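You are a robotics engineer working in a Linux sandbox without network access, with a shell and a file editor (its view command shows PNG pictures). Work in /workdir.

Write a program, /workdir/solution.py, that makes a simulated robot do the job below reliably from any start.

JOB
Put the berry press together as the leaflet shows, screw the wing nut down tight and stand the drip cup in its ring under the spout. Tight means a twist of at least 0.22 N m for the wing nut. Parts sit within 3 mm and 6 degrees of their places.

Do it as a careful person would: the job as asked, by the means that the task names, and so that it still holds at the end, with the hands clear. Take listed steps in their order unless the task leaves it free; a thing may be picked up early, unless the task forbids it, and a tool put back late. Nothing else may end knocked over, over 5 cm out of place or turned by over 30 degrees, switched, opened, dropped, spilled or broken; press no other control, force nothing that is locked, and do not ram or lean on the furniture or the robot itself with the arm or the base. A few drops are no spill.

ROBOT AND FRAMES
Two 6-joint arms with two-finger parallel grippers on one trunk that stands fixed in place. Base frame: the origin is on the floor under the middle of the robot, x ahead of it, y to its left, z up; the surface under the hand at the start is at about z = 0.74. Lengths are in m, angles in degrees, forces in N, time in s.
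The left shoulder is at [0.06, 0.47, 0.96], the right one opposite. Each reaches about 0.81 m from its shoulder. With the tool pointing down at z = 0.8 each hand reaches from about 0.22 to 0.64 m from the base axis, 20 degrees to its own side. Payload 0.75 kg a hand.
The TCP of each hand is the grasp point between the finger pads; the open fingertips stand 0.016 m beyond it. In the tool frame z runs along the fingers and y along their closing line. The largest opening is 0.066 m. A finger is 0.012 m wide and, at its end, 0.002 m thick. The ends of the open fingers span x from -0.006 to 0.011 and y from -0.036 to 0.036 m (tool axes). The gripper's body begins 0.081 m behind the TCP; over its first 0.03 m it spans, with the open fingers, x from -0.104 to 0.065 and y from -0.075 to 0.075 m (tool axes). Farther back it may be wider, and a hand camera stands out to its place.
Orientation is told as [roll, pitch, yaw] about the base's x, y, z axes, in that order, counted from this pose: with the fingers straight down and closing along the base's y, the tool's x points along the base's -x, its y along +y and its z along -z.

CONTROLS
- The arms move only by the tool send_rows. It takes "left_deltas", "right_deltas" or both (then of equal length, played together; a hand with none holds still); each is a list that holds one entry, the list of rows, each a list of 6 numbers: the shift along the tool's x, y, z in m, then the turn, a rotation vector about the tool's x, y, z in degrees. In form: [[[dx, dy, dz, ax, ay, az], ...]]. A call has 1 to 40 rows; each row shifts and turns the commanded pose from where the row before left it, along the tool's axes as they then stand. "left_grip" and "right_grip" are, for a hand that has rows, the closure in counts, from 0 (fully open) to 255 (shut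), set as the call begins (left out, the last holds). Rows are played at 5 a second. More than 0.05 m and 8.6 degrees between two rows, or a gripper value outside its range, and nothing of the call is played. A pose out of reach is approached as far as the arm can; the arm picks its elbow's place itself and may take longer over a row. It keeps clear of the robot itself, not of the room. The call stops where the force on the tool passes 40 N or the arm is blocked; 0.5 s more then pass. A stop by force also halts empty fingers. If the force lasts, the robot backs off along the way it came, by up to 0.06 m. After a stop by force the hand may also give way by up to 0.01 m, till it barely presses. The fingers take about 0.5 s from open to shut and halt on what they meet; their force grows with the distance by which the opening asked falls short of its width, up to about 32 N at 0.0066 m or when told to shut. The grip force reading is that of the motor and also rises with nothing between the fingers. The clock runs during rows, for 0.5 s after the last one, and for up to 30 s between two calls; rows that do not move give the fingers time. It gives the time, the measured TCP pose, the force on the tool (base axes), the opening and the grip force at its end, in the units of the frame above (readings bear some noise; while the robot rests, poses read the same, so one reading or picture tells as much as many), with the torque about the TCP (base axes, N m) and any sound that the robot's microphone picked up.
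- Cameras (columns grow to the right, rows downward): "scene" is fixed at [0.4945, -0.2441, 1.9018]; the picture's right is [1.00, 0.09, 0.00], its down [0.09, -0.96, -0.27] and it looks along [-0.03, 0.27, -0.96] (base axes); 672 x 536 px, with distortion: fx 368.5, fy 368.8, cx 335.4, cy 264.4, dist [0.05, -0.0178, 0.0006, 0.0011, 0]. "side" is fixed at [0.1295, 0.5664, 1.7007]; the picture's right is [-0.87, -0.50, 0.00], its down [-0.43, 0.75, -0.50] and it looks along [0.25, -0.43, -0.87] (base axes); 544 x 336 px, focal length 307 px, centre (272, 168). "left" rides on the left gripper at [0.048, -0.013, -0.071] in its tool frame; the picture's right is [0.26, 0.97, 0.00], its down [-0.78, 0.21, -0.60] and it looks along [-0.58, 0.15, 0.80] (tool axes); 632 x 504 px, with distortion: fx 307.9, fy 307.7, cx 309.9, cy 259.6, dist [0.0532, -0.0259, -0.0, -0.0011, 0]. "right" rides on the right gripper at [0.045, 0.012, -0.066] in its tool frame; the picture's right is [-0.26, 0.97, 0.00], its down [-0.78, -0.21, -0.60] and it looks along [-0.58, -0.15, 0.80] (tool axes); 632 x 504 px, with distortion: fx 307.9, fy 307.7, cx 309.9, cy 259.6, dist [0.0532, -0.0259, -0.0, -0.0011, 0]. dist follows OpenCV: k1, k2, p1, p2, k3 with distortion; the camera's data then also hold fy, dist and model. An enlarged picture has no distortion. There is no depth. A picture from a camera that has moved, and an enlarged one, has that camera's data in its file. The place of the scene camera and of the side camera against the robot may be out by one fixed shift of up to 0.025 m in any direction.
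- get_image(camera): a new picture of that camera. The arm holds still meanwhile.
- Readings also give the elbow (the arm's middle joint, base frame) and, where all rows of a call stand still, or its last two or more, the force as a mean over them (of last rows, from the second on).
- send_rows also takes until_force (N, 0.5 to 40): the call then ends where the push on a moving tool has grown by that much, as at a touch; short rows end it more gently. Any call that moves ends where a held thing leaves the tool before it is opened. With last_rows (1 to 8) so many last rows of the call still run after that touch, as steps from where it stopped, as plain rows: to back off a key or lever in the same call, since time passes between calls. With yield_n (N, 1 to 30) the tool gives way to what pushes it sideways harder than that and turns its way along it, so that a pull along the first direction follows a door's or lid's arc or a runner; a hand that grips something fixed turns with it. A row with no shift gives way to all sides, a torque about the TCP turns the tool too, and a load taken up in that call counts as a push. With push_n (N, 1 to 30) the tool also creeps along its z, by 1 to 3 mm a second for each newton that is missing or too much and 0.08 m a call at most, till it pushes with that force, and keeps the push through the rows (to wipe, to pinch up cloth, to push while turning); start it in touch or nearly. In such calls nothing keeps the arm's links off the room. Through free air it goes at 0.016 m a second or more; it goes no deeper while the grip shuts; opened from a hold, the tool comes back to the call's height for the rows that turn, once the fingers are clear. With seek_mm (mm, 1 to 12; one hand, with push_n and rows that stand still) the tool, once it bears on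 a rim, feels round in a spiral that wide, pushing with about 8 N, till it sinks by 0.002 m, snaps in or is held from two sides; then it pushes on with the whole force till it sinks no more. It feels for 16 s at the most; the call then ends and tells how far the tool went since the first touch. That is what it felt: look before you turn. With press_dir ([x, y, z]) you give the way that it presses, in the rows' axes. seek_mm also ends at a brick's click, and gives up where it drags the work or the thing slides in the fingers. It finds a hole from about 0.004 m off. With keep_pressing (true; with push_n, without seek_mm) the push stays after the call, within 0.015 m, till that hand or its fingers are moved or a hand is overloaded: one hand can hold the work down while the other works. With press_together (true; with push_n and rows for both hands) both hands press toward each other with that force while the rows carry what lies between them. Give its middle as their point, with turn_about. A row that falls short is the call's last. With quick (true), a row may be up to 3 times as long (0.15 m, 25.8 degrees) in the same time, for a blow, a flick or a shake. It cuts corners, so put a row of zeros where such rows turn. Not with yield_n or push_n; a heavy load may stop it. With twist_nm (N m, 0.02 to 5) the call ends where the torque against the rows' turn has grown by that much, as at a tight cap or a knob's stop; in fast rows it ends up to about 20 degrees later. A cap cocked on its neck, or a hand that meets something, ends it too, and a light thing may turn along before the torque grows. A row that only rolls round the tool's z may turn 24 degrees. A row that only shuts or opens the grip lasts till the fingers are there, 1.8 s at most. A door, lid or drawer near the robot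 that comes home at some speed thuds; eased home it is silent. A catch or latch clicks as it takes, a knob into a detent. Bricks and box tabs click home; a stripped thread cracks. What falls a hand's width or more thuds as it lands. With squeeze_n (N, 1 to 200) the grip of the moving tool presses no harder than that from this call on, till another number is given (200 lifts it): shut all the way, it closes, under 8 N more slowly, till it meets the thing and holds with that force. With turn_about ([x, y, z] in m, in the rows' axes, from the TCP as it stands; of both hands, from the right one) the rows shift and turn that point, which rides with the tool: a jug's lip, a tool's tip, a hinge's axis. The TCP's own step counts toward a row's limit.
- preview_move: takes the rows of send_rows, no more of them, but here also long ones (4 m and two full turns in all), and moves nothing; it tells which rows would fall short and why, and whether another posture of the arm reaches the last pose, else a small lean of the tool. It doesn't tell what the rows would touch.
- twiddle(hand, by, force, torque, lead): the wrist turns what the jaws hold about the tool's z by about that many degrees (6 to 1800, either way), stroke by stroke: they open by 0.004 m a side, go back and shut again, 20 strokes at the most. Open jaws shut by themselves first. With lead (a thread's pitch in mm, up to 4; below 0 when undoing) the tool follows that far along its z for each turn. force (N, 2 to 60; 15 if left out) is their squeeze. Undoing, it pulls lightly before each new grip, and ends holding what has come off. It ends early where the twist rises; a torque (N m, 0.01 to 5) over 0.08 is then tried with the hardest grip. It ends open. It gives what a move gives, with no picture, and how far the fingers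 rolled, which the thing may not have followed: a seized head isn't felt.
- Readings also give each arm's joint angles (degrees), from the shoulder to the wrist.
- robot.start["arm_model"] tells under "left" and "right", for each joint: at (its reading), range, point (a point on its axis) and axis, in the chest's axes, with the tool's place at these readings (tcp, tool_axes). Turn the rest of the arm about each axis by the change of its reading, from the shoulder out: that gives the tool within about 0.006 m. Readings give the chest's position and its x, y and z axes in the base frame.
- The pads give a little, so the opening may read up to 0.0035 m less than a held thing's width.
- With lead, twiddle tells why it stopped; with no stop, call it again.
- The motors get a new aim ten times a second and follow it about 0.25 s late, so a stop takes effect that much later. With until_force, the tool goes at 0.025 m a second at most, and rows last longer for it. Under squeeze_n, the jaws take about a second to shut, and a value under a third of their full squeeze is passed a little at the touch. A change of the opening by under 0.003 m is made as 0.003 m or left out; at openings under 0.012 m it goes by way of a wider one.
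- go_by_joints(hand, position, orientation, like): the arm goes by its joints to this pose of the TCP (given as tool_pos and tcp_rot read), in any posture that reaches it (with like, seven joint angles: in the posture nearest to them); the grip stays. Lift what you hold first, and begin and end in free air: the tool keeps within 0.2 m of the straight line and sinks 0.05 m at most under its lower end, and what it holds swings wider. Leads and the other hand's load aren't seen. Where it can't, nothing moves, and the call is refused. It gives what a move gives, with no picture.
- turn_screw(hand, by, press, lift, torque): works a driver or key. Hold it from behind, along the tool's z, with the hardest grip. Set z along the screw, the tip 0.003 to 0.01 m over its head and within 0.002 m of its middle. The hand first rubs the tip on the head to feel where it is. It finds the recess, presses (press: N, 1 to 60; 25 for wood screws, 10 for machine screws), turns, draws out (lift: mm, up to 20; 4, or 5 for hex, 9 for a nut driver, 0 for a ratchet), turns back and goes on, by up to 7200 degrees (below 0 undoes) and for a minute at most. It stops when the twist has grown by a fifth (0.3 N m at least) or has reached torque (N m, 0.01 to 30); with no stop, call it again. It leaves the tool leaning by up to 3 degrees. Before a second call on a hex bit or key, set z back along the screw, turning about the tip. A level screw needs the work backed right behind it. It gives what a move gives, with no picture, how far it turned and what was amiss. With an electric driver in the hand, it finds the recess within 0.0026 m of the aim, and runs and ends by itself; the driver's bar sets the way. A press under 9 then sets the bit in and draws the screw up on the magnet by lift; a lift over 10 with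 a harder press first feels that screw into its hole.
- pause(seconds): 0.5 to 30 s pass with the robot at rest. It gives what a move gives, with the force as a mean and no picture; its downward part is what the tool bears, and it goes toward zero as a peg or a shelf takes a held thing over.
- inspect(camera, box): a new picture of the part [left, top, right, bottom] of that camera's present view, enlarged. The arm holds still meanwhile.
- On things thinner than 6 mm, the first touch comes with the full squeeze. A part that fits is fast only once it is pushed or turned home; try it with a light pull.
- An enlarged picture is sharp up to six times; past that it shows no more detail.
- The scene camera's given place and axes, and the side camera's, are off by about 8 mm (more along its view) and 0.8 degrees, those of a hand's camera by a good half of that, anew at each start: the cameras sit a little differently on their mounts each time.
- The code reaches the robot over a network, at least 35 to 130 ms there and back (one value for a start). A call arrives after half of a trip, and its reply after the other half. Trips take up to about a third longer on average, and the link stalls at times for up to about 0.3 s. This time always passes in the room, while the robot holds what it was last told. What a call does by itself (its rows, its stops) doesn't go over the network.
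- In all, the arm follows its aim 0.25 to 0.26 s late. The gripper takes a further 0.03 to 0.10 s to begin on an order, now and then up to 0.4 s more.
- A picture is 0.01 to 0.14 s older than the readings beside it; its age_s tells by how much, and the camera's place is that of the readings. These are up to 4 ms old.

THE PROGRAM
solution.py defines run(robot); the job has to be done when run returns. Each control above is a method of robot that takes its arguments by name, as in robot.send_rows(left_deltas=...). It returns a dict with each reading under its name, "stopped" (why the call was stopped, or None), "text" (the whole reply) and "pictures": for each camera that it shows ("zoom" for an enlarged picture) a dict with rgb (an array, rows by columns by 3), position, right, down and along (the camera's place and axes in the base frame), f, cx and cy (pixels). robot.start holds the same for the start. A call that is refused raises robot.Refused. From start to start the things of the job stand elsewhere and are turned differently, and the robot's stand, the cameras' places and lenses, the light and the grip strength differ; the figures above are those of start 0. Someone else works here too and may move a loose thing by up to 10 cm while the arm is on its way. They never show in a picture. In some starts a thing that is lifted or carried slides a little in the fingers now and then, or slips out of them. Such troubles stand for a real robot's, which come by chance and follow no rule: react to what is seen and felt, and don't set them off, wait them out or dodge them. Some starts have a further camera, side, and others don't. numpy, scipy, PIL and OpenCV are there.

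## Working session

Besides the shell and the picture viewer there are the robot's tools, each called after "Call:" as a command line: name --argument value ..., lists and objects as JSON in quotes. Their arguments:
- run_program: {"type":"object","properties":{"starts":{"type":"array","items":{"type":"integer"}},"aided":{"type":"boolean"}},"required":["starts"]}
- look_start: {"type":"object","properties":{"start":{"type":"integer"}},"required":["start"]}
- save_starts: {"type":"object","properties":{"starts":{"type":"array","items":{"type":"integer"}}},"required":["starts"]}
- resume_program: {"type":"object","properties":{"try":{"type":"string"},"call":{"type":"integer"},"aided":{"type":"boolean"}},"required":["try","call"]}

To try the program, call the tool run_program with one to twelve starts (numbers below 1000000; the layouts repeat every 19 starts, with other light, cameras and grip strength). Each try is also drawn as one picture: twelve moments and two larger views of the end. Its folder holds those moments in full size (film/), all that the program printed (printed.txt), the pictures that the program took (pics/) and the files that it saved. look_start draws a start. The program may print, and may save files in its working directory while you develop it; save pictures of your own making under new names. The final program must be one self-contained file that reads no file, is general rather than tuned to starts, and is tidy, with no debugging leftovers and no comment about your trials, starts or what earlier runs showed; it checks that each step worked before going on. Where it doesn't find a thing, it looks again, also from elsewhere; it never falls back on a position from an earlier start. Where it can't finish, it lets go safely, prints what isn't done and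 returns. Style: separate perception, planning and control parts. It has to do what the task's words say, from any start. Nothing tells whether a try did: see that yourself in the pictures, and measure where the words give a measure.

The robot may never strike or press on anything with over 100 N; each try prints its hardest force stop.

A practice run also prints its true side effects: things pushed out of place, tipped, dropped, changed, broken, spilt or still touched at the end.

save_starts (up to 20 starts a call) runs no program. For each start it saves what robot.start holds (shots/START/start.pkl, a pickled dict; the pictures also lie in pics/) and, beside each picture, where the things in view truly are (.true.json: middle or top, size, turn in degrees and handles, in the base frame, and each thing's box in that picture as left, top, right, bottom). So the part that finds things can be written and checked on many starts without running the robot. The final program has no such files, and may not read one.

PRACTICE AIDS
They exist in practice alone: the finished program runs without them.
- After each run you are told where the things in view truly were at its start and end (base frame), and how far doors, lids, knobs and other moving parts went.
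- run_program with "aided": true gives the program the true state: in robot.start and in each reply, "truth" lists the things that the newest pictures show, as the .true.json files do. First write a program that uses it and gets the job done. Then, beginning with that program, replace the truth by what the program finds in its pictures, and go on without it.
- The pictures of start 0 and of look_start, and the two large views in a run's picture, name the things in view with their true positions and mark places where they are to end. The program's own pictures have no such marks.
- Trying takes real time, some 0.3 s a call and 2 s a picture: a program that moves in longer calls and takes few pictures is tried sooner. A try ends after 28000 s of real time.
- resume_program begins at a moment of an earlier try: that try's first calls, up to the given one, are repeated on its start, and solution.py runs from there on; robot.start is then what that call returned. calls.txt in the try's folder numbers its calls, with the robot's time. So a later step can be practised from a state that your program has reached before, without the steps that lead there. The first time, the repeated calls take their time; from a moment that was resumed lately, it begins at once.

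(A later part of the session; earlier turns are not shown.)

```bash
cd /workdir; grep -v "draw\|press 0" runs/057_start73/log.txt | cut -c1-190; grep draw runs/057_start73/log.txt | tail -3; cat runs/057_start73/printed.txt | tail -5
```

```text
[4 c719] friction [[11.8, -8.6, 2.3], [-9.5, 6.6, -3.5], [-10.1, 6.5, -4.5], [12.0, -9.0, 3.2], [11.6, -8.0, 2.9]]
[6 c720] nut 0.77 0.65 [0.2, 0.2, 198.4]mm [-0.5, -0.6, 61.8]deg -27.4 [0.14, 0.15, 0.3] None
[15 c725] nut 0.88 0.6 [-0.0, 0.6, 196.3]mm [0.6, 0.1, 125.3]deg 36.1 [0.07, 0.14, 0.17] None
[23 c727] nut 0.89 0.6 [-0.1, 0.5, 194.2]mm [0.7, -0.0, 124.3]deg 35.1 [0.07, 0.13, 0.16] None
[32 c729] nut 0.83 0.62 [-0.2, 0.5, 192.3]mm [0.8, -0.0, 126.7]deg 37.5 [0.08, 0.14, 0.17] None
[40 c731] nut 0.85 0.6 [-0.3, 0.6, 190.4]mm [0.5, -0.1, 126.3]deg 37.1 [0.08, 0.14, 0.17] None
[48 c733] nut 0.85 0.61 [-0.0, 0.6, 188.5]mm [0.5, -0.1, 126.0]deg 36.9 [0.08, 0.14, 0.16] None
[146 c781] nut 0.77 0.64 [0.1, 0.2, 186.1]mm [-0.4, 0.2, 48.9]deg -40.3 [0.22, 0.17, 0.36] None
[146 c781] ===== at[44,22]:l 0.1 w32z15 t0 o54
[148 c783] nut 0.76 0.88 [0.1, -0.3, 186.2]mm [-1.0, -0.0, 48.4]deg -40.8 [0.21, 0.18, 0.61] None
[151 c786] nut 0.76 0.87 [-0.2, -0.5, 186.4]mm [-0.9, 0.3, 48.8]deg -40.4 [0.15, 0.13, 0.28] None
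[153 c789] at part [-0.9, -0.3, 0.2] [0.17, 0.08, 0.0] [-0.1, -1.0, 3.2]
[155 c791] closed [31.6, 32.0] [-0.04, -0.23, -0.03] [-1.4, 1.6, 1.0]
[157 c792]   wring 2 1.0 [0.13, 0.04, 0.21] 0.21 [3.5, -1.9, 4.5] [-0.1, -0.3, -0.1, 0.2, 0.4, 0.8] 31.6
[159 c793]   wring 4 3.0 [0.0, -0.11, 0.16] 0.16 [-0.7, 0.4, 3.2] [-0.1, -0.3, -0.1, 0.2, 0.4, 0.8] 31.6
[160 c794]   wring 6 5.2 [0.07, 0.0, 0.15] 0.15 [4.4, -1.0, 4.3] [-0.1, -0.3, -0.1, 0.2, 0.4, 0.6] 31.5
[162 c795]   wring 8 7.4 [0.01, -0.08, 0.12] 0.12 [-0.3, 0.1, 2.9] [-0.1, -0.3, -0.2, 0.3, 0.5, 0.3] 31.3
[164 c796]   wring 10 9.5 [-0.02, -0.15, 0.08] 0.08 [-0.2, 0.7, 2.6] [-0.1, -0.4, -0.1, 0.3, 0.4, 0.3] 31.2
[165 c797]   wring 12 11.9 [-0.01, -0.09, 0.01] 0.01 [-0.8, 0.9, 1.9] [-0.1, -0.4, -0.1, 0.3, 0.4, -0.2] 31.0
[167 c798]   wring 14 13.8 [-0.04, -0.07, 0.09] 0.09 [-0.2, 1.0, 2.7] [-0.2, -0.4, -0.1, 0.3, 0.4, 0.0] 30.7
[169 c799]   wring 16 14.9 [0.0, -0.19, 0.24] 0.24 [0.1, -0.2, 2.4] [-0.2, -0.4, -0.0, 0.3, 0.3, 0.9] 30.7
[171 c800]   wring 18 16.6 [0.13, -0.15, 0.28] 0.28 [1.0, -1.0, 2.2] [-0.2, -0.4, -0.1, 0.5, 0.4, 1.1] 30.7
[172 c801]   wring 20 18.3 [0.07, -0.14, 0.32] 0.32 [0.0, -1.0, 3.0] [-0.2, -0.4, -0.0, 0.5, 0.3, 1.4] 30.7
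[174 c802]   wring 22 20.2 [0.08, -0.13, 0.31] 0.31 [-0.2, -1.1, 3.1] [-0.2, -0.4, -0.0, 0.5, 0.3, 1.5] 30.7
[176 c803]   wring 24 21.9 [-0.05, -0.03, 0.32] 0.32 [0.0, -0.9, 3.8] [-0.2, -0.4, -0.0, 0.3, 0.3, 1.9] 30.7
[178 c804]   wring 26 23.8 [0.15, -0.06, 0.41] 0.41 [-0.4, -0.1, 4.0] [-0.2, -0.4, -0.1, 0.3, 0.3, 2.0] 30.7
[180 c805]   wring 28 25.7 [0.17, -0.04, 0.38] 0.38 [1.4, -0.8, 4.6] [-0.2, -0.4, 0.0, 0.4, 0.2, 2.0] 30.7
[182 c806]   wring 30 27.8 [0.19, 0.06, 0.4] 0.4 [4.8, -4.9, 6.2] [-0.2, -0.4, -0.0, 0.4, 0.3, 1.9] 30.7
[183 c807]   wring 32 30.0 [0.16, 0.06, 0.39] 0.39 [3.6, -4.1, 5.4] [-0.3, -0.5, 0.0, 0.5, 0.2, 1.7] 31.0
[185 c808]   wring 34 32.0 [0.16, 0.02, 0.3] 0.3 [4.7, -3.7, 6.1] [-0.3, -0.4, -0.0, 0.4, 0.2, 1.7] 31.3
[187 c809]   wring 36 34.2 [0.03, -0.15, 0.26] 0.26 [2.0, -2.1, 3.4] [-0.3, -0.5, -0.0, 0.4, 0.3, 1.5] 31.3
[192 c813] nut 0.71 0.87 [-0.2, 0.3, 186.1]mm [-0.1, 0.4, 36.9]deg -52.3 [0.15, 0.14, 0.23] None
[192 c813] ===== at[44,22]:l 0.1 w32z15 t0 o54
[194 c815] nut 0.75 0.88 [0.2, -0.3, 186.1]mm [-1.4, -0.2, 37.7]deg -51.5 [0.21, 0.19, 0.66] None
[196 c818] nut 0.71 0.87 [-0.3, -0.0, 186.3]mm [-0.6, 0.5, 38.2]deg -51.0 [0.14, 0.14, 0.27] None
[198 c821] at part [-0.7, 1.1, -0.2] [0.03, 0.21, 0.03] [2.0, -1.2, 3.1]
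[201 c823] closed [31.6, 32.0] [-0.03, 0.09, 0.08] [-1.3, 1.0, 6.1]
[203 c824]   wring 2 1.1 [0.04, 0.26, 0.25] 0.25 [1.2, -2.4, 7.2] [0.1, -0.4, 0.5, -0.3, -0.4, 1.1] 31.6
[204 c825]   wring 4 3.8 [0.12, 0.15, 0.16] 0.16 [2.2, -2.4, 7.2] [0.1, -0.3, 0.4, -0.2, -0.2, 0.4] 31.5
[206 c826]   wring 6 5.7 [0.15, 0.15, 0.11] 0.11 [1.7, -1.9, 7.3] [0.1, -0.3, 0.4, -0.2, -0.2, 0.5] 31.3
[208 c827]   wring 8 7.9 [0.14, 0.15, 0.08] 0.08 [1.0, -1.5, 6.0] [0.1, -0.3, 0.4, -0.2, -0.2, 0.3] 31.3
[210 c828]   wring 10 10.6 [0.11, 0.15, -0.01] -0.01 [5.7, -4.0, 8.7] [0.2, -0.3, 0.3, -0.2, -0.0, -0.4] 31.0
[211 c829]   wring 12 12.7 [0.11, 0.19, 0.03] 0.03 [4.9, -3.7, 6.6] [0.1, -0.4, 0.3, -0.1, -0.0, -0.6] 30.7
[213 c830]   wring 14 13.9 [0.11, 0.16, 0.1] 0.1 [3.1, -3.7, 5.8] [0.1, -0.4, 0.3, -0.1, -0.0, 0.2] 30.7
[215 c831]   wring 16 15.1 [0.07, -0.08, 0.26] 0.26 [4.1, -3.5, 5.5] [0.2, -0.4, 0.3, -0.3, -0.0, 1.2] 30.7
[217 c832]   wring 18 16.3 [0.22, 0.14, 0.35] 0.35 [5.7, -5.1, 8.4] [0.2, -0.4, 0.3, -0.3, -0.0, 2.0] 30.7
[218 c833]   wring 20 18.2 [0.2, 0.17, 0.36] 0.36 [5.8, -4.9, 9.3] [0.1, -0.4, 0.2, -0.2, 0.1, 2.0] 30.7
[220 c834]   wring 22 20.1 [0.16, 0.05, 0.4] 0.4 [3.8, -4.1, 5.6] [0.1, -0.4, 0.2, -0.1, 0.1, 2.0] 31.0
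[222 c835]   wring 24 22.5 [0.04, -0.1, 0.29] 0.29 [-0.4, -1.4, 3.2] [0.2, -0.5, 0.2, -0.2, 0.2, 1.8] 31.2
[223 c836]   wring 26 24.7 [0.18, 0.12, 0.3] 0.3 [5.1, -3.0, 5.4] [0.2, -0.5, 0.2, -0.2, 0.2, 1.5] 31.3
[225 c837]   wring 28 26.6 [0.12, -0.01, 0.28] 0.28 [0.8, -0.5, 3.6] [0.2, -0.5, 0.3, -0.1, 0.1, 1.6] 31.5
[227 c838]   wring 30 28.9 [0.14, -0.02, 0.22] 0.22 [-0.3, -0.9, 3.5] [0.2, -0.6, 0.3, -0.2, 0.1, 1.3] 31.5
[228 c839]   wring 32 31.4 [0.11, 0.04, 0.17] 0.17 [0.8, -2.2, 4.7] [0.2, -0.6, 0.3, -0.0, -0.0, 0.8] 31.6
[230 c840]   wring 34 33.4 [-0.06, 0.03, 0.18] 0.18 [-0.2, -0.7, 4.0] [0.3, -0.6, 0.4, -0.2, -0.1, 0.9] 31.6
[231 c841]   wring 36 35.6 [0.08, -0.01, 0.16] 0.16 [0.9, -1.9, 4.2] [0.3, -0.7, 0.4, -0.2, -0.2, 0.7] 31.5
[236 c845] nut 0.7 0.86 [-0.1, 0.2, 185.8]mm [0.7, 0.4, 37.0]deg -52.2 [0.14, 0.16, 0.3] None
[236 c845] ===== at[44,22]:l 0.1 w32z15 t1 o54
[238 c847] nut 0.83 0.88 [0.2, -0.3, 185.7]mm [-1.2, 0.1, 36.9]deg -52.3 [0.21, 0.2, 0.66] None
[241 c850] nut 0.72 0.87 [-0.5, -0.2, 186.1]mm [-0.6, 0.4, 37.0]deg -52.3 [0.15, 0.14, 0.28] None
[243 c853] at part [-0.1, 0.4, 0.1] [0.17, 0.1, -0.03] [0.8, 0.4, 3.4]
[245 c855] closed [31.6, 32.0] [-0.05, 0.09, 0.03] [0.3, 0.0, 5.2]
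[247 c856]   wring 2 0.9 [0.13, 0.19, 0.19] 0.19 [1.7, -0.3, 5.8] [-0.1, -0.0, -0.1, 0.1, 0.2, 1.0] 31.6
[249 c857]   wring 4 3.0 [0.12, 0.19, 0.15] 0.15 [4.7, -3.2, 8.0] [-0.1, -0.0, -0.1, 0.2, 0.3, 0.9] 31.5
[250 c858]   wring 6 5.3 [0.09, 0.2, 0.1] 0.1 [4.7, -3.5, 9.2] [-0.1, -0.1, -0.2, 0.2, 0.4, 0.5] 31.5
[252 c859]   wring 8 7.8 [0.06, 0.18, 0.03] 0.03 [4.3, -2.4, 7.1] [-0.1, -0.0, -0.3, 0.3, 0.4, 0.1] 31.3
[253 c860]   wring 10 9.9 [0.06, 0.2, 0.02] 0.02 [5.5, -2.7, 8.5] [-0.0, -0.0, -0.3, 0.2, 0.5, 0.0] 31.0
[255 c861]   wring 12 12.2 [-0.12, -0.2, 0.0] 0.0 [-1.9, 1.1, 1.4] [-0.1, -0.1, -0.2, 0.2, 0.4, -0.3] 30.9
[257 c862]   wring 14 13.7 [0.1, 0.13, 0.08] 0.08 [4.4, -2.9, 7.6] [-0.1, -0.1, -0.3, 0.3, 0.5, 0.1] 30.7
[258 c863]   wring 16 14.7 [0.16, 0.12, 0.19] 0.19 [4.4, -3.2, 7.0] [-0.1, -0.1, -0.2, 0.3, 0.5, 1.1] 30.7
[260 c864]   wring 18 16.0 [-0.01, -0.39, 0.29] 0.29 [-2.4, 1.1, 1.6] [-0.2, -0.2, -0.1, 0.4, 0.4, 1.7] 30.7
[262 c865]   wring 20 17.1 [0.17, 0.07, 0.44] 0.44 [0.2, -1.1, 4.3] [-0.2, -0.2, -0.2, 0.4, 0.4, 2.6] 30.7
[264 c866]   wring 22 19.8 [0.14, 0.06, 0.39] 0.39 [1.2, -0.8, 3.5] [-0.2, -0.2, -0.2, 0.4, 0.4, 1.9] 31.0
[265 c867]   wring 24 22.1 [0.11, 0.04, 0.3] 0.3 [0.7, -0.5, 4.4] [-0.1, -0.3, -0.1, 0.2, 0.3, 1.8] 31.2
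[267 c868]   wring 26 24.3 [0.15, 0.13, 0.26] 0.26 [4.4, -3.3, 7.6] [-0.1, -0.2, -0.2, 0.2, 0.5, 1.5] 31.3
[268 c869]   wring 28 26.7 [0.11, 0.09, 0.24] 0.24 [3.7, -3.2, 7.0] [-0.0, -0.2, -0.2, 0.2, 0.4, 1.2] 31.5
[270 c870]   wring 30 28.8 [0.13, 0.12, 0.22] 0.22 [4.4, -2.5, 7.6] [-0.1, -0.2, -0.3, 0.3, 0.6, 1.1] 31.6
[272 c871]   wring 32 30.8 [0.0, -0.04, 0.2] 0.2 [2.5, -1.8, 3.5] [-0.1, -0.2, -0.3, 0.4, 0.5, 1.0] 31.6
[273 c872]   wring 34 33.0 [0.02, 0.11, 0.16] 0.16 [3.9, -2.7, 4.1] [-0.1, -0.3, -0.2, 0.3, 0.4, 0.8] 31.6
[275 c873]   wring 36 35.1 [0.01, 0.01, 0.16] 0.16 [2.3, -1.3, 3.4] [-0.1, -0.3, -0.2, 0.4, 0.4, 0.7] 31.5
[279 c877] nut 0.75 0.87 [-0.4, -0.4, 186.2]mm [0.3, 0.8, 36.1]deg -53.1 [0.14, 0.15, 0.27] None
[279 c877] ===== at[44,22]:l 0.1 w32z15 t1 o54
[282 c879] nut 0.81 0.88 [0.3, -0.6, 186.0]mm [-1.8, -0.2, 35.9]deg -53.3 [0.22, 0.21, 0.65] None
[284 c882] nut 0.73 0.87 [0.1, -0.3, 186.4]mm [-0.8, 0.5, 36.0]deg -53.2 [0.15, 0.14, 0.28] None
[286 c885] at part [-0.4, -0.3, 0.2] [0.04, 0.17, 0.02] [0.2, -0.3, 2.9]
[289 c887] closed [31.6, 32.0] [0.05, 0.1, 0.03] [0.2, -0.1, 4.5]
[291 c888]   wring 2 1.3 [0.11, 0.15, 0.19] 0.19 [2.1, -0.8, 7.5] [0.0, -0.2, 0.1, -0.1, -0.0, 0.7] 31.6
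[292 c889]   wring 4 3.5 [0.08, 0.07, 0.19] 0.19 [0.2, -1.0, 4.6] [-0.0, -0.2, 0.1, -0.0, -0.1, 0.5] 31.5
[294 c890]   wring 6 5.7 [0.14, 0.1, 0.13] 0.13 [1.4, -1.8, 4.8] [-0.0, -0.2, 0.1, 0.0, -0.0, 0.3] 31.5
[296 c891]   wring 8 7.7 [0.0, 0.0, 0.13] 0.13 [1.1, -1.0, 5.1] [-0.0, -0.2, 0.1, 0.0, 0.0, 0.3] 31.3
[297 c892]   wring 10 10.0 [0.0, -0.03, 0.1] 0.1 [0.2, -0.6, 4.6] [-0.0, -0.3, 0.2, 0.1, -0.1, -0.1] 31.0
[299 c893]   wring 12 12.5 [0.11, 0.05, 0.02] 0.02 [1.3, 0.0, 4.6] [-0.1, -0.2, 0.1, 0.1, -0.0, -0.6] 30.9
[301 c894]   wring 14 13.7 [0.07, 0.0, 0.14] 0.14 [0.8, -0.6, 4.5] [-0.1, -0.3, 0.1, 0.1, -0.0, 0.2] 30.7
[303 c895]   wring 16 15.0 [0.24, -0.08, 0.26] 0.27 [0.5, -1.7, 4.6] [0.0, -0.3, 0.1, -0.2, -0.0, 1.0] 30.7
[305 c896]   wring 18 16.1 [0.12, -0.09, 0.41] 0.41 [-3.2, 1.3, 3.8] [-0.0, -0.3, 0.1, -0.0, -0.0, 1.9] 30.7
[307 c897]   wring 20 18.2 [0.16, 0.08, 0.38] 0.38 [3.4, -1.6, 6.2] [-0.0, -0.3, 0.2, -0.0, -0.0, 1.8] 30.9
[308 c898]   wring 22 20.0 [0.13, 0.01, 0.4] 0.4 [2.1, -1.2, 5.3] [-0.0, -0.3, 0.2, 0.0, -0.1, 1.9] 31.0
[310 c899]   wring 24 22.5 [0.17, 0.1, 0.32] 0.32 [3.5, -2.6, 7.1] [0.0, -0.4, 0.2, 0.0, -0.1, 1.5] 31.3
[312 c900]   wring 26 24.7 [0.16, 0.08, 0.3] 0.3 [2.7, -1.8, 5.5] [0.0, -0.4, 0.3, 0.1, -0.1, 1.2] 31.3
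[313 c901]   wring 28 26.9 [0.13, 0.03, 0.22] 0.22 [0.6, -1.5, 5.2] [0.1, -0.4, 0.3, -0.1, -0.1, 1.2] 31.5
[315 c902]   wring 30 28.9 [0.13, 0.1, 0.22] 0.22 [1.0, -1.9, 6.1] [0.1, -0.5, 0.4, -0.1, -0.2, 1.2] 31.6
[317 c903]   wring 32 31.3 [0.14, 0.13, 0.19] 0.19 [5.9, -4.1, 7.9] [0.1, -0.5, 0.4, -0.1, -0.1, 0.8] 31.6
[319 c904]   wring 34 33.3 [0.1, 0.13, 0.16] 0.16 [4.3, -3.8, 6.9] [0.1, -0.6, 0.4, -0.0, -0.1, 0.7] 31.6
[320 c905]   wring 36 35.5 [-0.04, -0.18, 0.17] 0.17 [-0.2, -0.8, 3.9] [0.1, -0.6, 0.3, -0.1, -0.0, 0.6] 31.5
[325 c909] nut 0.71 0.87 [0.1, 0.4, 185.6]mm [0.6, 0.4, 35.1]deg -54.1 [0.15, 0.18, 0.31] None
[325 c909] ===== at[44,22]:l 0.1 w32z15 t1 o54
[328 c911] nut 0.83 0.88 [0.2, -0.3, 185.9]mm [-1.5, 0.1, 35.0]deg -54.3 [0.2, 0.2, 0.63] None
[330 c914] nut 0.76 0.87 [-0.1, -0.0, 186.3]mm [-0.7, 0.5, 35.2]deg -54.0 [0.14, 0.14, 0.27] None
[332 c917] at part [-0.2, 0.6, 0.5] [0.07, 0.19, 0.01] [0.4, -0.5, 2.8]
[334 c919] closed [31.6, 32.0] [0.02, 0.14, 0.06] [-1.1, 1.0, 4.7]
[336 c920]   wring 2 1.6 [-0.15, -0.18, 0.11] 0.11 [-4.5, 3.8, -0.1] [0.0, -0.1, -0.0, -0.1, -0.0, 0.5] 31.6
[338 c921]   wring 4 3.5 [0.06, 0.13, 0.18] 0.18 [1.6, -1.0, 4.3] [0.0, -0.2, 0.1, -0.1, -0.1, 0.6] 31.5
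[339 c922]   wring 6 5.6 [0.11, 0.17, 0.07] 0.07 [1.4, -1.3, 5.1] [-0.0, -0.1, 0.0, -0.1, -0.0, 0.4] 31.3
[341 c923]   wring 8 8.0 [0.1, 0.17, 0.09] 0.09 [2.7, -0.9, 6.0] [-0.0, -0.2, 0.0, 0.0, 0.0, -0.0] 31.3
[343 c924]   wring 10 10.1 [0.08, 0.16, 0.07] 0.07 [2.5, -0.4, 5.8] [-0.0, -0.2, 0.0, 0.0, 0.0, -0.1] 31.0
[344 c925]   wring 12 12.3 [0.05, 0.09, 0.03] 0.03 [1.8, -0.4, 4.7] [-0.0, -0.2, 0.1, 0.1, 0.1, -0.3] 30.9
[346 c926]   wring 14 13.9 [0.06, -0.1, 0.07] 0.07 [-0.4, -0.2, 3.1] [0.0, -0.2, 0.1, -0.1, 0.0, 0.2] 30.7
[348 c927]   wring 16 15.1 [0.1, 0.06, 0.25] 0.25 [1.4, -0.7, 5.1] [0.0, -0.3, 0.1, -0.1, -0.0, 1.0] 30.7
[350 c928]   wring 18 16.1 [0.14, 0.11, 0.38] 0.38 [1.3, -0.7, 5.4] [0.0, -0.3, 0.1, -0.1, 0.0, 2.0] 30.7
[352 c929]   wring 20 18.0 [0.15, 0.1, 0.41] 0.41 [2.8, -3.5, 6.1] [-0.0, -0.3, 0.2, 0.0, -0.0, 2.0] 30.7
[354 c930]   wring 22 20.1 [0.12, 0.07, 0.36] 0.36 [1.0, -1.6, 4.7] [0.1, -0.3, 0.2, -0.1, -0.0, 2.0] 31.0
[355 c931]   wring 24 22.6 [0.15, 0.15, 0.3] 0.3 [2.6, -2.4, 6.5] [0.1, -0.3, 0.1, -0.1, 0.1, 1.6] 31.2
[357 c932]   wring 26 24.9 [0.14, 0.16, 0.26] 0.26 [4.7, -4.5, 7.5] [0.1, -0.3, 0.1, -0.1, 0.1, 1.2] 31.3
[359 c933]   wring 28 27.0 [0.07, 0.03, 0.22] 0.22 [2.7, -3.0, 5.0] [0.1, -0.4, 0.2, -0.0, 0.1, 1.1] 31.5
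[360 c934]   wring 30 29.1 [0.13, 0.1, 0.24] 0.24 [4.1, -3.9, 5.7] [0.0, -0.4, 0.1, 0.0, 0.1, 1.0] 31.6
[362 c935]   wring 32 31.2 [0.06, 0.02, 0.2] 0.2 [3.3, -1.9, 5.1] [0.2, -0.4, 0.2, -0.3, 0.0, 1.1] 31.6
[364 c936]   wring 34 33.4 [0.11, 0.13, 0.19] 0.19 [4.0, -3.2, 5.2] [0.2, -0.5, 0.1, -0.3, 0.0, 0.8] 31.5
[366 c937]   wring 36 35.4 [0.05, 0.14, 0.15] 0.15 [4.6, -3.3, 5.4] [0.1, -0.5, 0.1, -0.2, 0.1, 0.8] 31.5
[370 c941] nut 0.76 0.86 [-0.4, 0.2, 186.2]mm [0.3, 0.7, 34.6]deg -54.7 [0.13, 0.15, 0.26] None
[370 c941] ===== at[44,22]:l 0.1 w32z15 t1 o54
[372 c943] nut 0.84 0.88 [0.4, -0.3, 185.9]mm [-1.6, -0.1, 34.3]deg -54.8 [0.21, 0.22, 0.68] None
[375 c946] nut 0.73 0.81 [-0.2, -0.5, 186.1]mm [-1.4, 0.3, 34.4]deg -54.7 [0.18, 0.18, 0.33] None
[376 c949] at part [-0.8, -0.7, -0.3] [-0.09, -0.04, 0.0] [-1.8, 2.5, 0.6]
[380 c951] closed [31.6, 32.0] [-0.08, -0.24, 0.03] [-4.3, 2.7, 1.4]
[381 c952]   wring 2 0.6 [0.09, -0.07, 0.2] 0.2 [-0.2, 0.5, 4.6] [-0.1, -0.1, 0.2, 0.3, -0.1, 1.2] 31.6
[383 c953]   wring 4 3.0 [0.08, -0.15, 0.14] 0.14 [0.2, 1.1, 2.3] [-0.1, -0.1, 0.2, 0.4, -0.0, 0.8] 31.6
[385 c954]   wring 6 5.5 [0.18, -0.09, 0.15] 0.15 [1.1, -0.8, 3.7] [-0.0, -0.1, 0.1, 0.1, 0.0, 0.5] 31.6
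[387 c955]   wring 8 7.3 [-0.03, -0.16, 0.12] 0.12 [-1.0, 0.3, 1.8] [-0.0, -0.1, 0.1, 0.1, 0.1, 0.7] 31.5
[389 c956]   wring 10 9.6 [-0.11, -0.26, 0.11] 0.11 [-2.3, 0.9, 1.9] [-0.0, -0.2, 0.2, 0.1, -0.1, 0.4] 31.3
[391 c957]   wring 12 11.7 [-0.01, -0.13, 0.07] 0.07 [-0.7, 0.8, 2.6] [-0.1, -0.2, 0.2, 0.1, -0.1, 0.2] 31.0
[393 c958]   wring 14 13.6 [-0.05, -0.09, 0.09] 0.09 [-1.8, 0.6, 1.9] [-0.1, -0.2, 0.2, 0.1, -0.1, 0.3] 30.7
[395 c959]   wring 16 14.8 [-0.05, -0.16, 0.22] 0.22 [-1.5, 0.5, 3.2] [-0.1, -0.1, 0.2, 0.2, -0.0, 1.1] 30.7
[396 c960]   wring 18 16.2 [0.16, 0.07, 0.32] 0.32 [1.8, -1.1, 5.6] [-0.1, -0.2, 0.3, 0.3, -0.1, 1.6] 30.7
[398 c961]   wring 20 17.2 [0.17, 0.04, 0.43] 0.43 [1.4, -1.1, 5.7] [-0.1, -0.2, 0.3, 0.3, -0.2, 2.6] 30.7
[400 c962]   wring 22 19.9 [0.16, -0.05, 0.4] 0.4 [1.2, -0.2, 4.2] [-0.1, -0.2, 0.3, 0.3, -0.2, 1.9] 31.0
[401 c963]   wring 24 22.1 [0.11, -0.18, 0.35] 0.35 [-0.1, -0.4, 2.5] [-0.0, -0.2, 0.2, 0.1, -0.0, 1.9] 31.3
[403 c964]   wring 26 24.2 [0.08, -0.07, 0.28] 0.28 [0.7, -0.9, 3.3] [-0.0, -0.3, 0.2, 0.2, -0.0, 1.7] 31.5
[404 c965]   wring 28 26.5 [0.07, -0.1, 0.29] 0.29 [0.3, -1.3, 4.4] [-0.0, -0.3, 0.3, 0.2, -0.1, 1.4] 31.6
[406 c966]   wring 30 28.4 [0.04, -0.07, 0.26] 0.26 [-0.2, -0.1, 3.5] [-0.0, -0.3, 0.3, 0.2, -0.1, 1.5] 31.6
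[408 c967]   wring 32 30.6 [-0.01, -0.1, 0.23] 0.23 [0.2, -1.4, 3.7] [-0.0, -0.3, 0.4, 0.3, -0.1, 1.3] 31.6
[409 c968]   wring 34 32.9 [0.04, -0.1, 0.16] 0.16 [0.8, -1.0, 2.9] [-0.0, -0.4, 0.4, 0.3, -0.2, 1.0] 31.6
[411 c969]   wring 36 34.9 [-0.05, -0.13, 0.16] 0.16 [0.8, -0.2, 3.6] [-0.1, -0.4, 0.5, 0.4, -0.2, 1.0] 31.6
[415 c973] nut 0.74 0.81 [-0.3, 0.6, 185.8]mm [1.1, 0.7, 34.7]deg -54.4 [0.16, 0.22, 0.33] None
[415 c973] ===== at[44,22]:l 0.2 w32z15 t1 o54
[417 c975] nut 0.86 0.88 [0.3, -0.4, 186.2]mm [-1.8, -0.1, 33.7]deg -55.6 [0.2, 0.21, 0.63] None
[419 c978] nut 0.76 0.87 [-0.3, -0.4, 186.7]mm [-0.8, 0.4, 33.8]deg -55.5 [0.15, 0.14, 0.28] None
[421 c981] at part [-0.7, -0.2, -0.8] [0.17, 0.09, 0.03] [0.3, 0.0, 3.2]
[423 c983] closed [31.6, 32.0] [-0.01, -0.04, -0.01] [0.9, 0.5, 5.0]
[425 c984]   wring 2 0.7 [0.11, 0.15, 0.21] 0.21 [1.7, -0.8, 5.8] [-0.1, -0.2, 0.2, 0.3, -0.1, 1.1] 31.6
[427 c985]   wring 4 3.1 [0.14, 0.12, 0.16] 0.16 [1.8, -1.2, 6.9] [-0.1, -0.2, 0.3, 0.3, -0.0, 0.7] 31.6
[428 c986]   wring 6 5.3 [0.14, 0.17, 0.15] 0.15 [5.3, -4.6, 8.3] [-0.2, -0.2, 0.2, 0.4, 0.2, 0.4] 31.5
[430 c987]   wring 8 7.6 [0.11, 0.1, 0.11] 0.11 [4.9, -3.4, 6.6] [-0.1, -0.3, 0.2, 0.3, 0.1, 0.1] 31.3
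[431 c988]   wring 10 9.6 [0.15, 0.1, 0.09] 0.09 [5.0, -2.7, 6.3] [-0.1, -0.3, 0.2, 0.3, 0.2, 0.1] 31.2
[433 c989]   wring 12 12.0 [0.08, 0.13, 0.03] 0.03 [3.7, -2.4, 5.3] [-0.1, -0.3, 0.1, 0.4, 0.3, -0.3] 30.9
[435 c990]   wring 14 13.6 [0.12, 0.06, 0.1] 0.1 [3.7, -2.5, 5.6] [-0.1, -0.2, 0.1, 0.4, 0.3, 0.1] 30.7
[437 c991]   wring 16 14.7 [0.19, 0.06, 0.24] 0.24 [3.7, -2.9, 6.8] [-0.2, -0.3, 0.1, 0.4, 0.2, 1.0] 30.7
[438 c992]   wring 18 15.8 [0.21, 0.06, 0.38] 0.38 [4.1, -3.6, 7.3] [-0.2, -0.3, 0.1, 0.4, 0.3, 1.9] 30.7
[440 c993]   wring 20 17.8 [0.16, 0.07, 0.4] 0.4 [4.7, -5.0, 6.2] [-0.2, -0.3, 0.1, 0.5, 0.2, 1.8] 30.9
[442 c994]   wring 22 19.9 [0.18, 0.09, 0.38] 0.38 [4.4, -3.3, 8.0] [-0.2, -0.3, 0.0, 0.6, 0.4, 1.7] 31.0
[443 c995]   wring 24 22.2 [0.12, -0.03, 0.34] 0.34 [3.2, -2.3, 5.3] [-0.2, -0.3, 0.1, 0.6, 0.3, 1.4] 31.3
[445 c996]   wring 26 24.1 [0.05, 0.09, 0.32] 0.32 [3.7, -2.6, 5.6] [-0.1, -0.3, 0.1, 0.2, 0.3, 1.7] 31.3
[447 c997]   wring 28 26.7 [0.12, 0.12, 0.22] 0.22 [4.7, -3.5, 7.4] [-0.1, -0.3, -0.0, 0.2, 0.4, 1.1] 31.5
[448 c998]   wring 30 28.7 [0.09, 0.08, 0.28] 0.28 [4.4, -3.4, 6.5] [-0.1, -0.4, 0.0, 0.3, 0.3, 1.1] 31.6
[450 c999]   wring 32 31.0 [0.11, 0.11, 0.22] 0.22 [5.2, -3.7, 6.0] [-0.1, -0.4, 0.0, 0.3, 0.3, 0.8] 31.6
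[452 c1000]   wring 34 33.1 [0.07, 0.03, 0.2] 0.2 [3.9, -2.7, 4.9] [-0.1, -0.4, 0.0, 0.4, 0.3, 0.7] 31.6
[453 c1001]   wring 36 35.3 [0.09, 0.05, 0.12] 0.12 [3.3, -2.8, 4.6] [-0.1, -0.5, 0.1, 0.4, 0.3, 0.5] 31.5
[458 c1005] nut 0.77 0.86 [-0.5, 0.1, 186.7]mm [0.2, 0.9, 33.3]deg -55.9 [0.12, 0.13, 0.25] None
[458 c1005] ===== at[44,22]:l 0.1 w32z15 t1 o54
[460 c1007] nut 0.8 0.88 [0.3, -0.4, 186.2]mm [-1.5, -0.1, 33.0]deg -56.2 [0.2, 0.21, 0.65] None
[462 c1010] nut 0.78 0.82 [0.3, -0.4, 185.7]mm [-1.3, 0.1, 33.2]deg -56.1 [0.19, 0.2, 0.33] None
[464 c1013] at part [1.0, 0.7, 0.6] [0.03, 0.09, 0.0] [-2.1, 0.7, 1.3]
[467 c1015] closed [31.6, 32.0] [0.13, 0.15, 0.06] [1.3, -0.6, 5.6]
[468 c1016]   wring 2 0.9 [0.19, 0.11, 0.19] 0.19 [3.4, -2.0, 6.0] [-0.1, -0.1, -0.1, -0.0, -0.0, 1.0] 31.6
[470 c1017]   wring 4 3.0 [-0.05, -0.22, 0.18] 0.18 [-3.4, 1.3, 2.0] [-0.1, -0.1, -0.2, 0.0, 0.1, 0.9] 31.6
[472 c1018]   wring 6 5.2 [0.06, -0.13, 0.15] 0.15 [-3.6, 3.1, 1.8] [-0.1, -0.1, -0.2, 0.1, 0.1, 0.7] 31.6
[473 c1019]   wring 8 7.4 [-0.05, -0.13, 0.12] 0.12 [-3.7, 2.1, 3.1] [0.1, -0.2, -0.1, -0.3, 0.1, 0.7] 31.3
[475 c1020]   wring 10 9.8 [0.01, -0.13, 0.07] 0.07 [-3.6, 1.8, 2.2] [0.0, -0.2, -0.1, -0.2, 0.1, 0.3] 31.2
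[476 c1021]   wring 12 12.1 [-0.02, -0.15, 0.03] 0.03 [-4.0, 2.7, 2.4] [0.1, -0.2, -0.1, -0.2, 0.1, -0.0] 30.9
[478 c1022]   wring 14 13.5 [-0.05, -0.29, 0.12] 0.12 [-7.7, 5.0, 0.9] [0.0, -0.3, -0.0, -0.1, 0.1, 0.5] 30.7
[480 c1023]   wring 16 15.0 [-0.01, -0.36, 0.17] 0.17 [-6.8, 4.1, 0.8] [0.0, -0.3, -0.0, -0.1, 0.1, 1.0] 30.7
[482 c1024]   wring 18 15.9 [0.15, -0.15, 0.33] 0.33 [-3.4, 1.0, 3.3] [-0.0, -0.4, 0.1, -0.0, -0.0, 2.1] 30.7
[483 c1025]   wring 20 17.6 [0.09, -0.13, 0.41] 0.41 [-3.3, 0.6, 3.6] [-0.0, -0.3, -0.0, 0.0, 0.1, 2.3] 30.9
[485 c1026]   wring 22 19.9 [0.01, -0.03, 0.4] 0.4 [-2.1, 0.3, 3.2] [0.0, -0.4, 0.1, -0.1, 0.1, 2.1] 31.0
[487 c1027]   wring 24 22.1 [0.01, -0.25, 0.29] 0.29 [-3.7, 0.8, 1.1] [0.0, -0.4, 0.1, 0.0, 0.0, 1.9] 31.3
[488 c1028]   wring 26 24.6 [0.11, -0.1, 0.28] 0.28 [1.2, -2.1, 4.0] [0.0, -0.4, 0.1, 0.1, 0.0, 1.4] 31.5
[490 c1029]   wring 28 26.5 [-0.05, -0.1, 0.25] 0.25 [0.2, -1.3, 3.2] [0.1, -0.5, 0.2, -0.2, -0.0, 1.6] 31.6
[492 c1030]   wring 30 28.9 [0.08, -0.09, 0.21] 0.21 [0.7, -2.6, 4.5] [0.1, -0.5, 0.2, -0.1, -0.0, 1.2] 31.6
[493 c1031]   wring 32 30.9 [0.03, -0.24, 0.23] 0.23 [-0.1, -1.7, 3.3] [0.1, -0.5, 0.1, -0.1, 0.1, 1.2] 31.6
[495 c1032]   wring 34 33.2 [-0.05, -0.27, 0.15] 0.15 [-3.8, 0.5, 1.8] [0.1, -0.5, 0.2, -0.0, 0.0, 0.8] 31.6
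[497 c1033]   wring 36 35.4 [0.18, 0.07, 0.14] 0.14 [5.1, -4.4, 7.7] [0.1, -0.4, 0.1, 0.0, 0.2, 0.6] 31.6
[501 c1037] nut 0.73 0.87 [-0.4, -0.6, 186.5]mm [-0.5, 0.9, 32.8]deg -56.4 [0.13, 0.14, 0.26] None
[501 c1037] ===== at[44,22]:l 0.2 w32z15 t1 o54
[503 c1039] nut 0.79 0.88 [0.2, -0.8, 186.3]mm [-2.1, 0.1, 32.6]deg -56.6 [0.22, 0.2, 0.62] None
[506 c1042] nut 0.73 0.85 [0.3, -0.3, 185.8]mm [-0.9, -0.1, 32.8]deg -56.4 [0.15, 0.2, 0.31] None
[508 c1045] at part [0.0, -1.3, 1.3] [0.17, 0.11, 0.01] [0.8, -0.7, 2.6]
[512 c1047] closed [31.6, 32.0] [-0.08, -0.34, -0.02] [-4.3, 3.3, 0.3]
[514 c1048]   wring 2 1.0 [-0.03, -0.14, 0.19] 0.19 [-2.1, -0.1, 1.4] [-0.1, -0.2, -0.3, 0.1, 0.4, 0.9] 31.6
[516 c1049]   wring 4 2.7 [0.04, -0.11, 0.19] 0.19 [-0.3, 0.8, 2.9] [-0.1, -0.2, -0.4, 0.1, 0.5, 1.2] 31.6
[518 c1050]   wring 6 5.2 [0.01, -0.18, 0.15] 0.15 [-1.4, 1.3, 2.0] [-0.1, -0.2, -0.4, 0.2, 0.5, 0.7] 31.6
[520 c1051]   wring 8 7.6 [0.04, -0.11, 0.14] 0.14 [-1.5, 0.3, 2.2] [-0.1, -0.2, -0.3, 0.3, 0.5, 0.2] 31.3
[522 c1052]   wring 10 9.3 [-0.01, -0.13, 0.09] 0.09 [-0.7, 0.8, 2.4] [-0.1, -0.3, -0.3, 0.3, 0.5, 0.5] 31.3
[524 c1053]   wring 12 12.1 [-0.08, -0.21, 0.03] 0.03 [-2.5, 1.0, 2.4] [-0.1, -0.3, -0.3, 0.2, 0.4, -0.3] 31.0
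[526 c1054]   wring 14 13.7 [-0.05, -0.06, 0.03] 0.03 [-1.4, 0.6, 2.0] [-0.1, -0.3, -0.3, 0.3, 0.5, 0.1] 30.7
[527 c1055]   wring 16 15.0 [0.04, -0.13, 0.21] 0.21 [-0.8, -0.3, 2.2] [-0.2, -0.3, -0.2, 0.3, 0.4, 0.7] 30.7
[529 c1056]   wring 18 16.1 [0.06, -0.18, 0.29] 0.29 [-0.5, 0.2, 2.9] [-0.2, -0.3, -0.3, 0.4, 0.4, 1.6] 30.7
[531 c1057]   wring 20 17.2 [0.23, 0.01, 0.46] 0.46 [3.3, -3.4, 5.7] [-0.2, -0.3, -0.3, 0.4, 0.4, 2.5] 30.7
[536 c1061] nut 0.72 0.88 [-0.2, -0.3, 186.2]mm [0.2, 0.6, 33.6]deg -55.6 [0.16, 0.14, 0.24] None
[546 c1080] follow 0.75 [0.6, -0.2, 0.0]mm [0.0, 0.0, -0.0]deg
[548 c1080] recall 16 []
[548 c1080] survey [] 16
[139 c776]   draw -18 405 [38.4, 9.6] twist 0.23 [-7.8, 12.1, 0.5] [10.8, 20.8, 0.8]
[140 c777]   draw -19 407 [38.4, 9.6] twist 0.25 [-5.6, 12.0, 0.2] [13.8, 24.6, 0.5]
[142 c778]   draw -21 408 [38.3, 9.4] twist 0.31 [-1.8, 12.3, 1.2] [16.7, 28.3, 0.1]
Not done: drip cup
```

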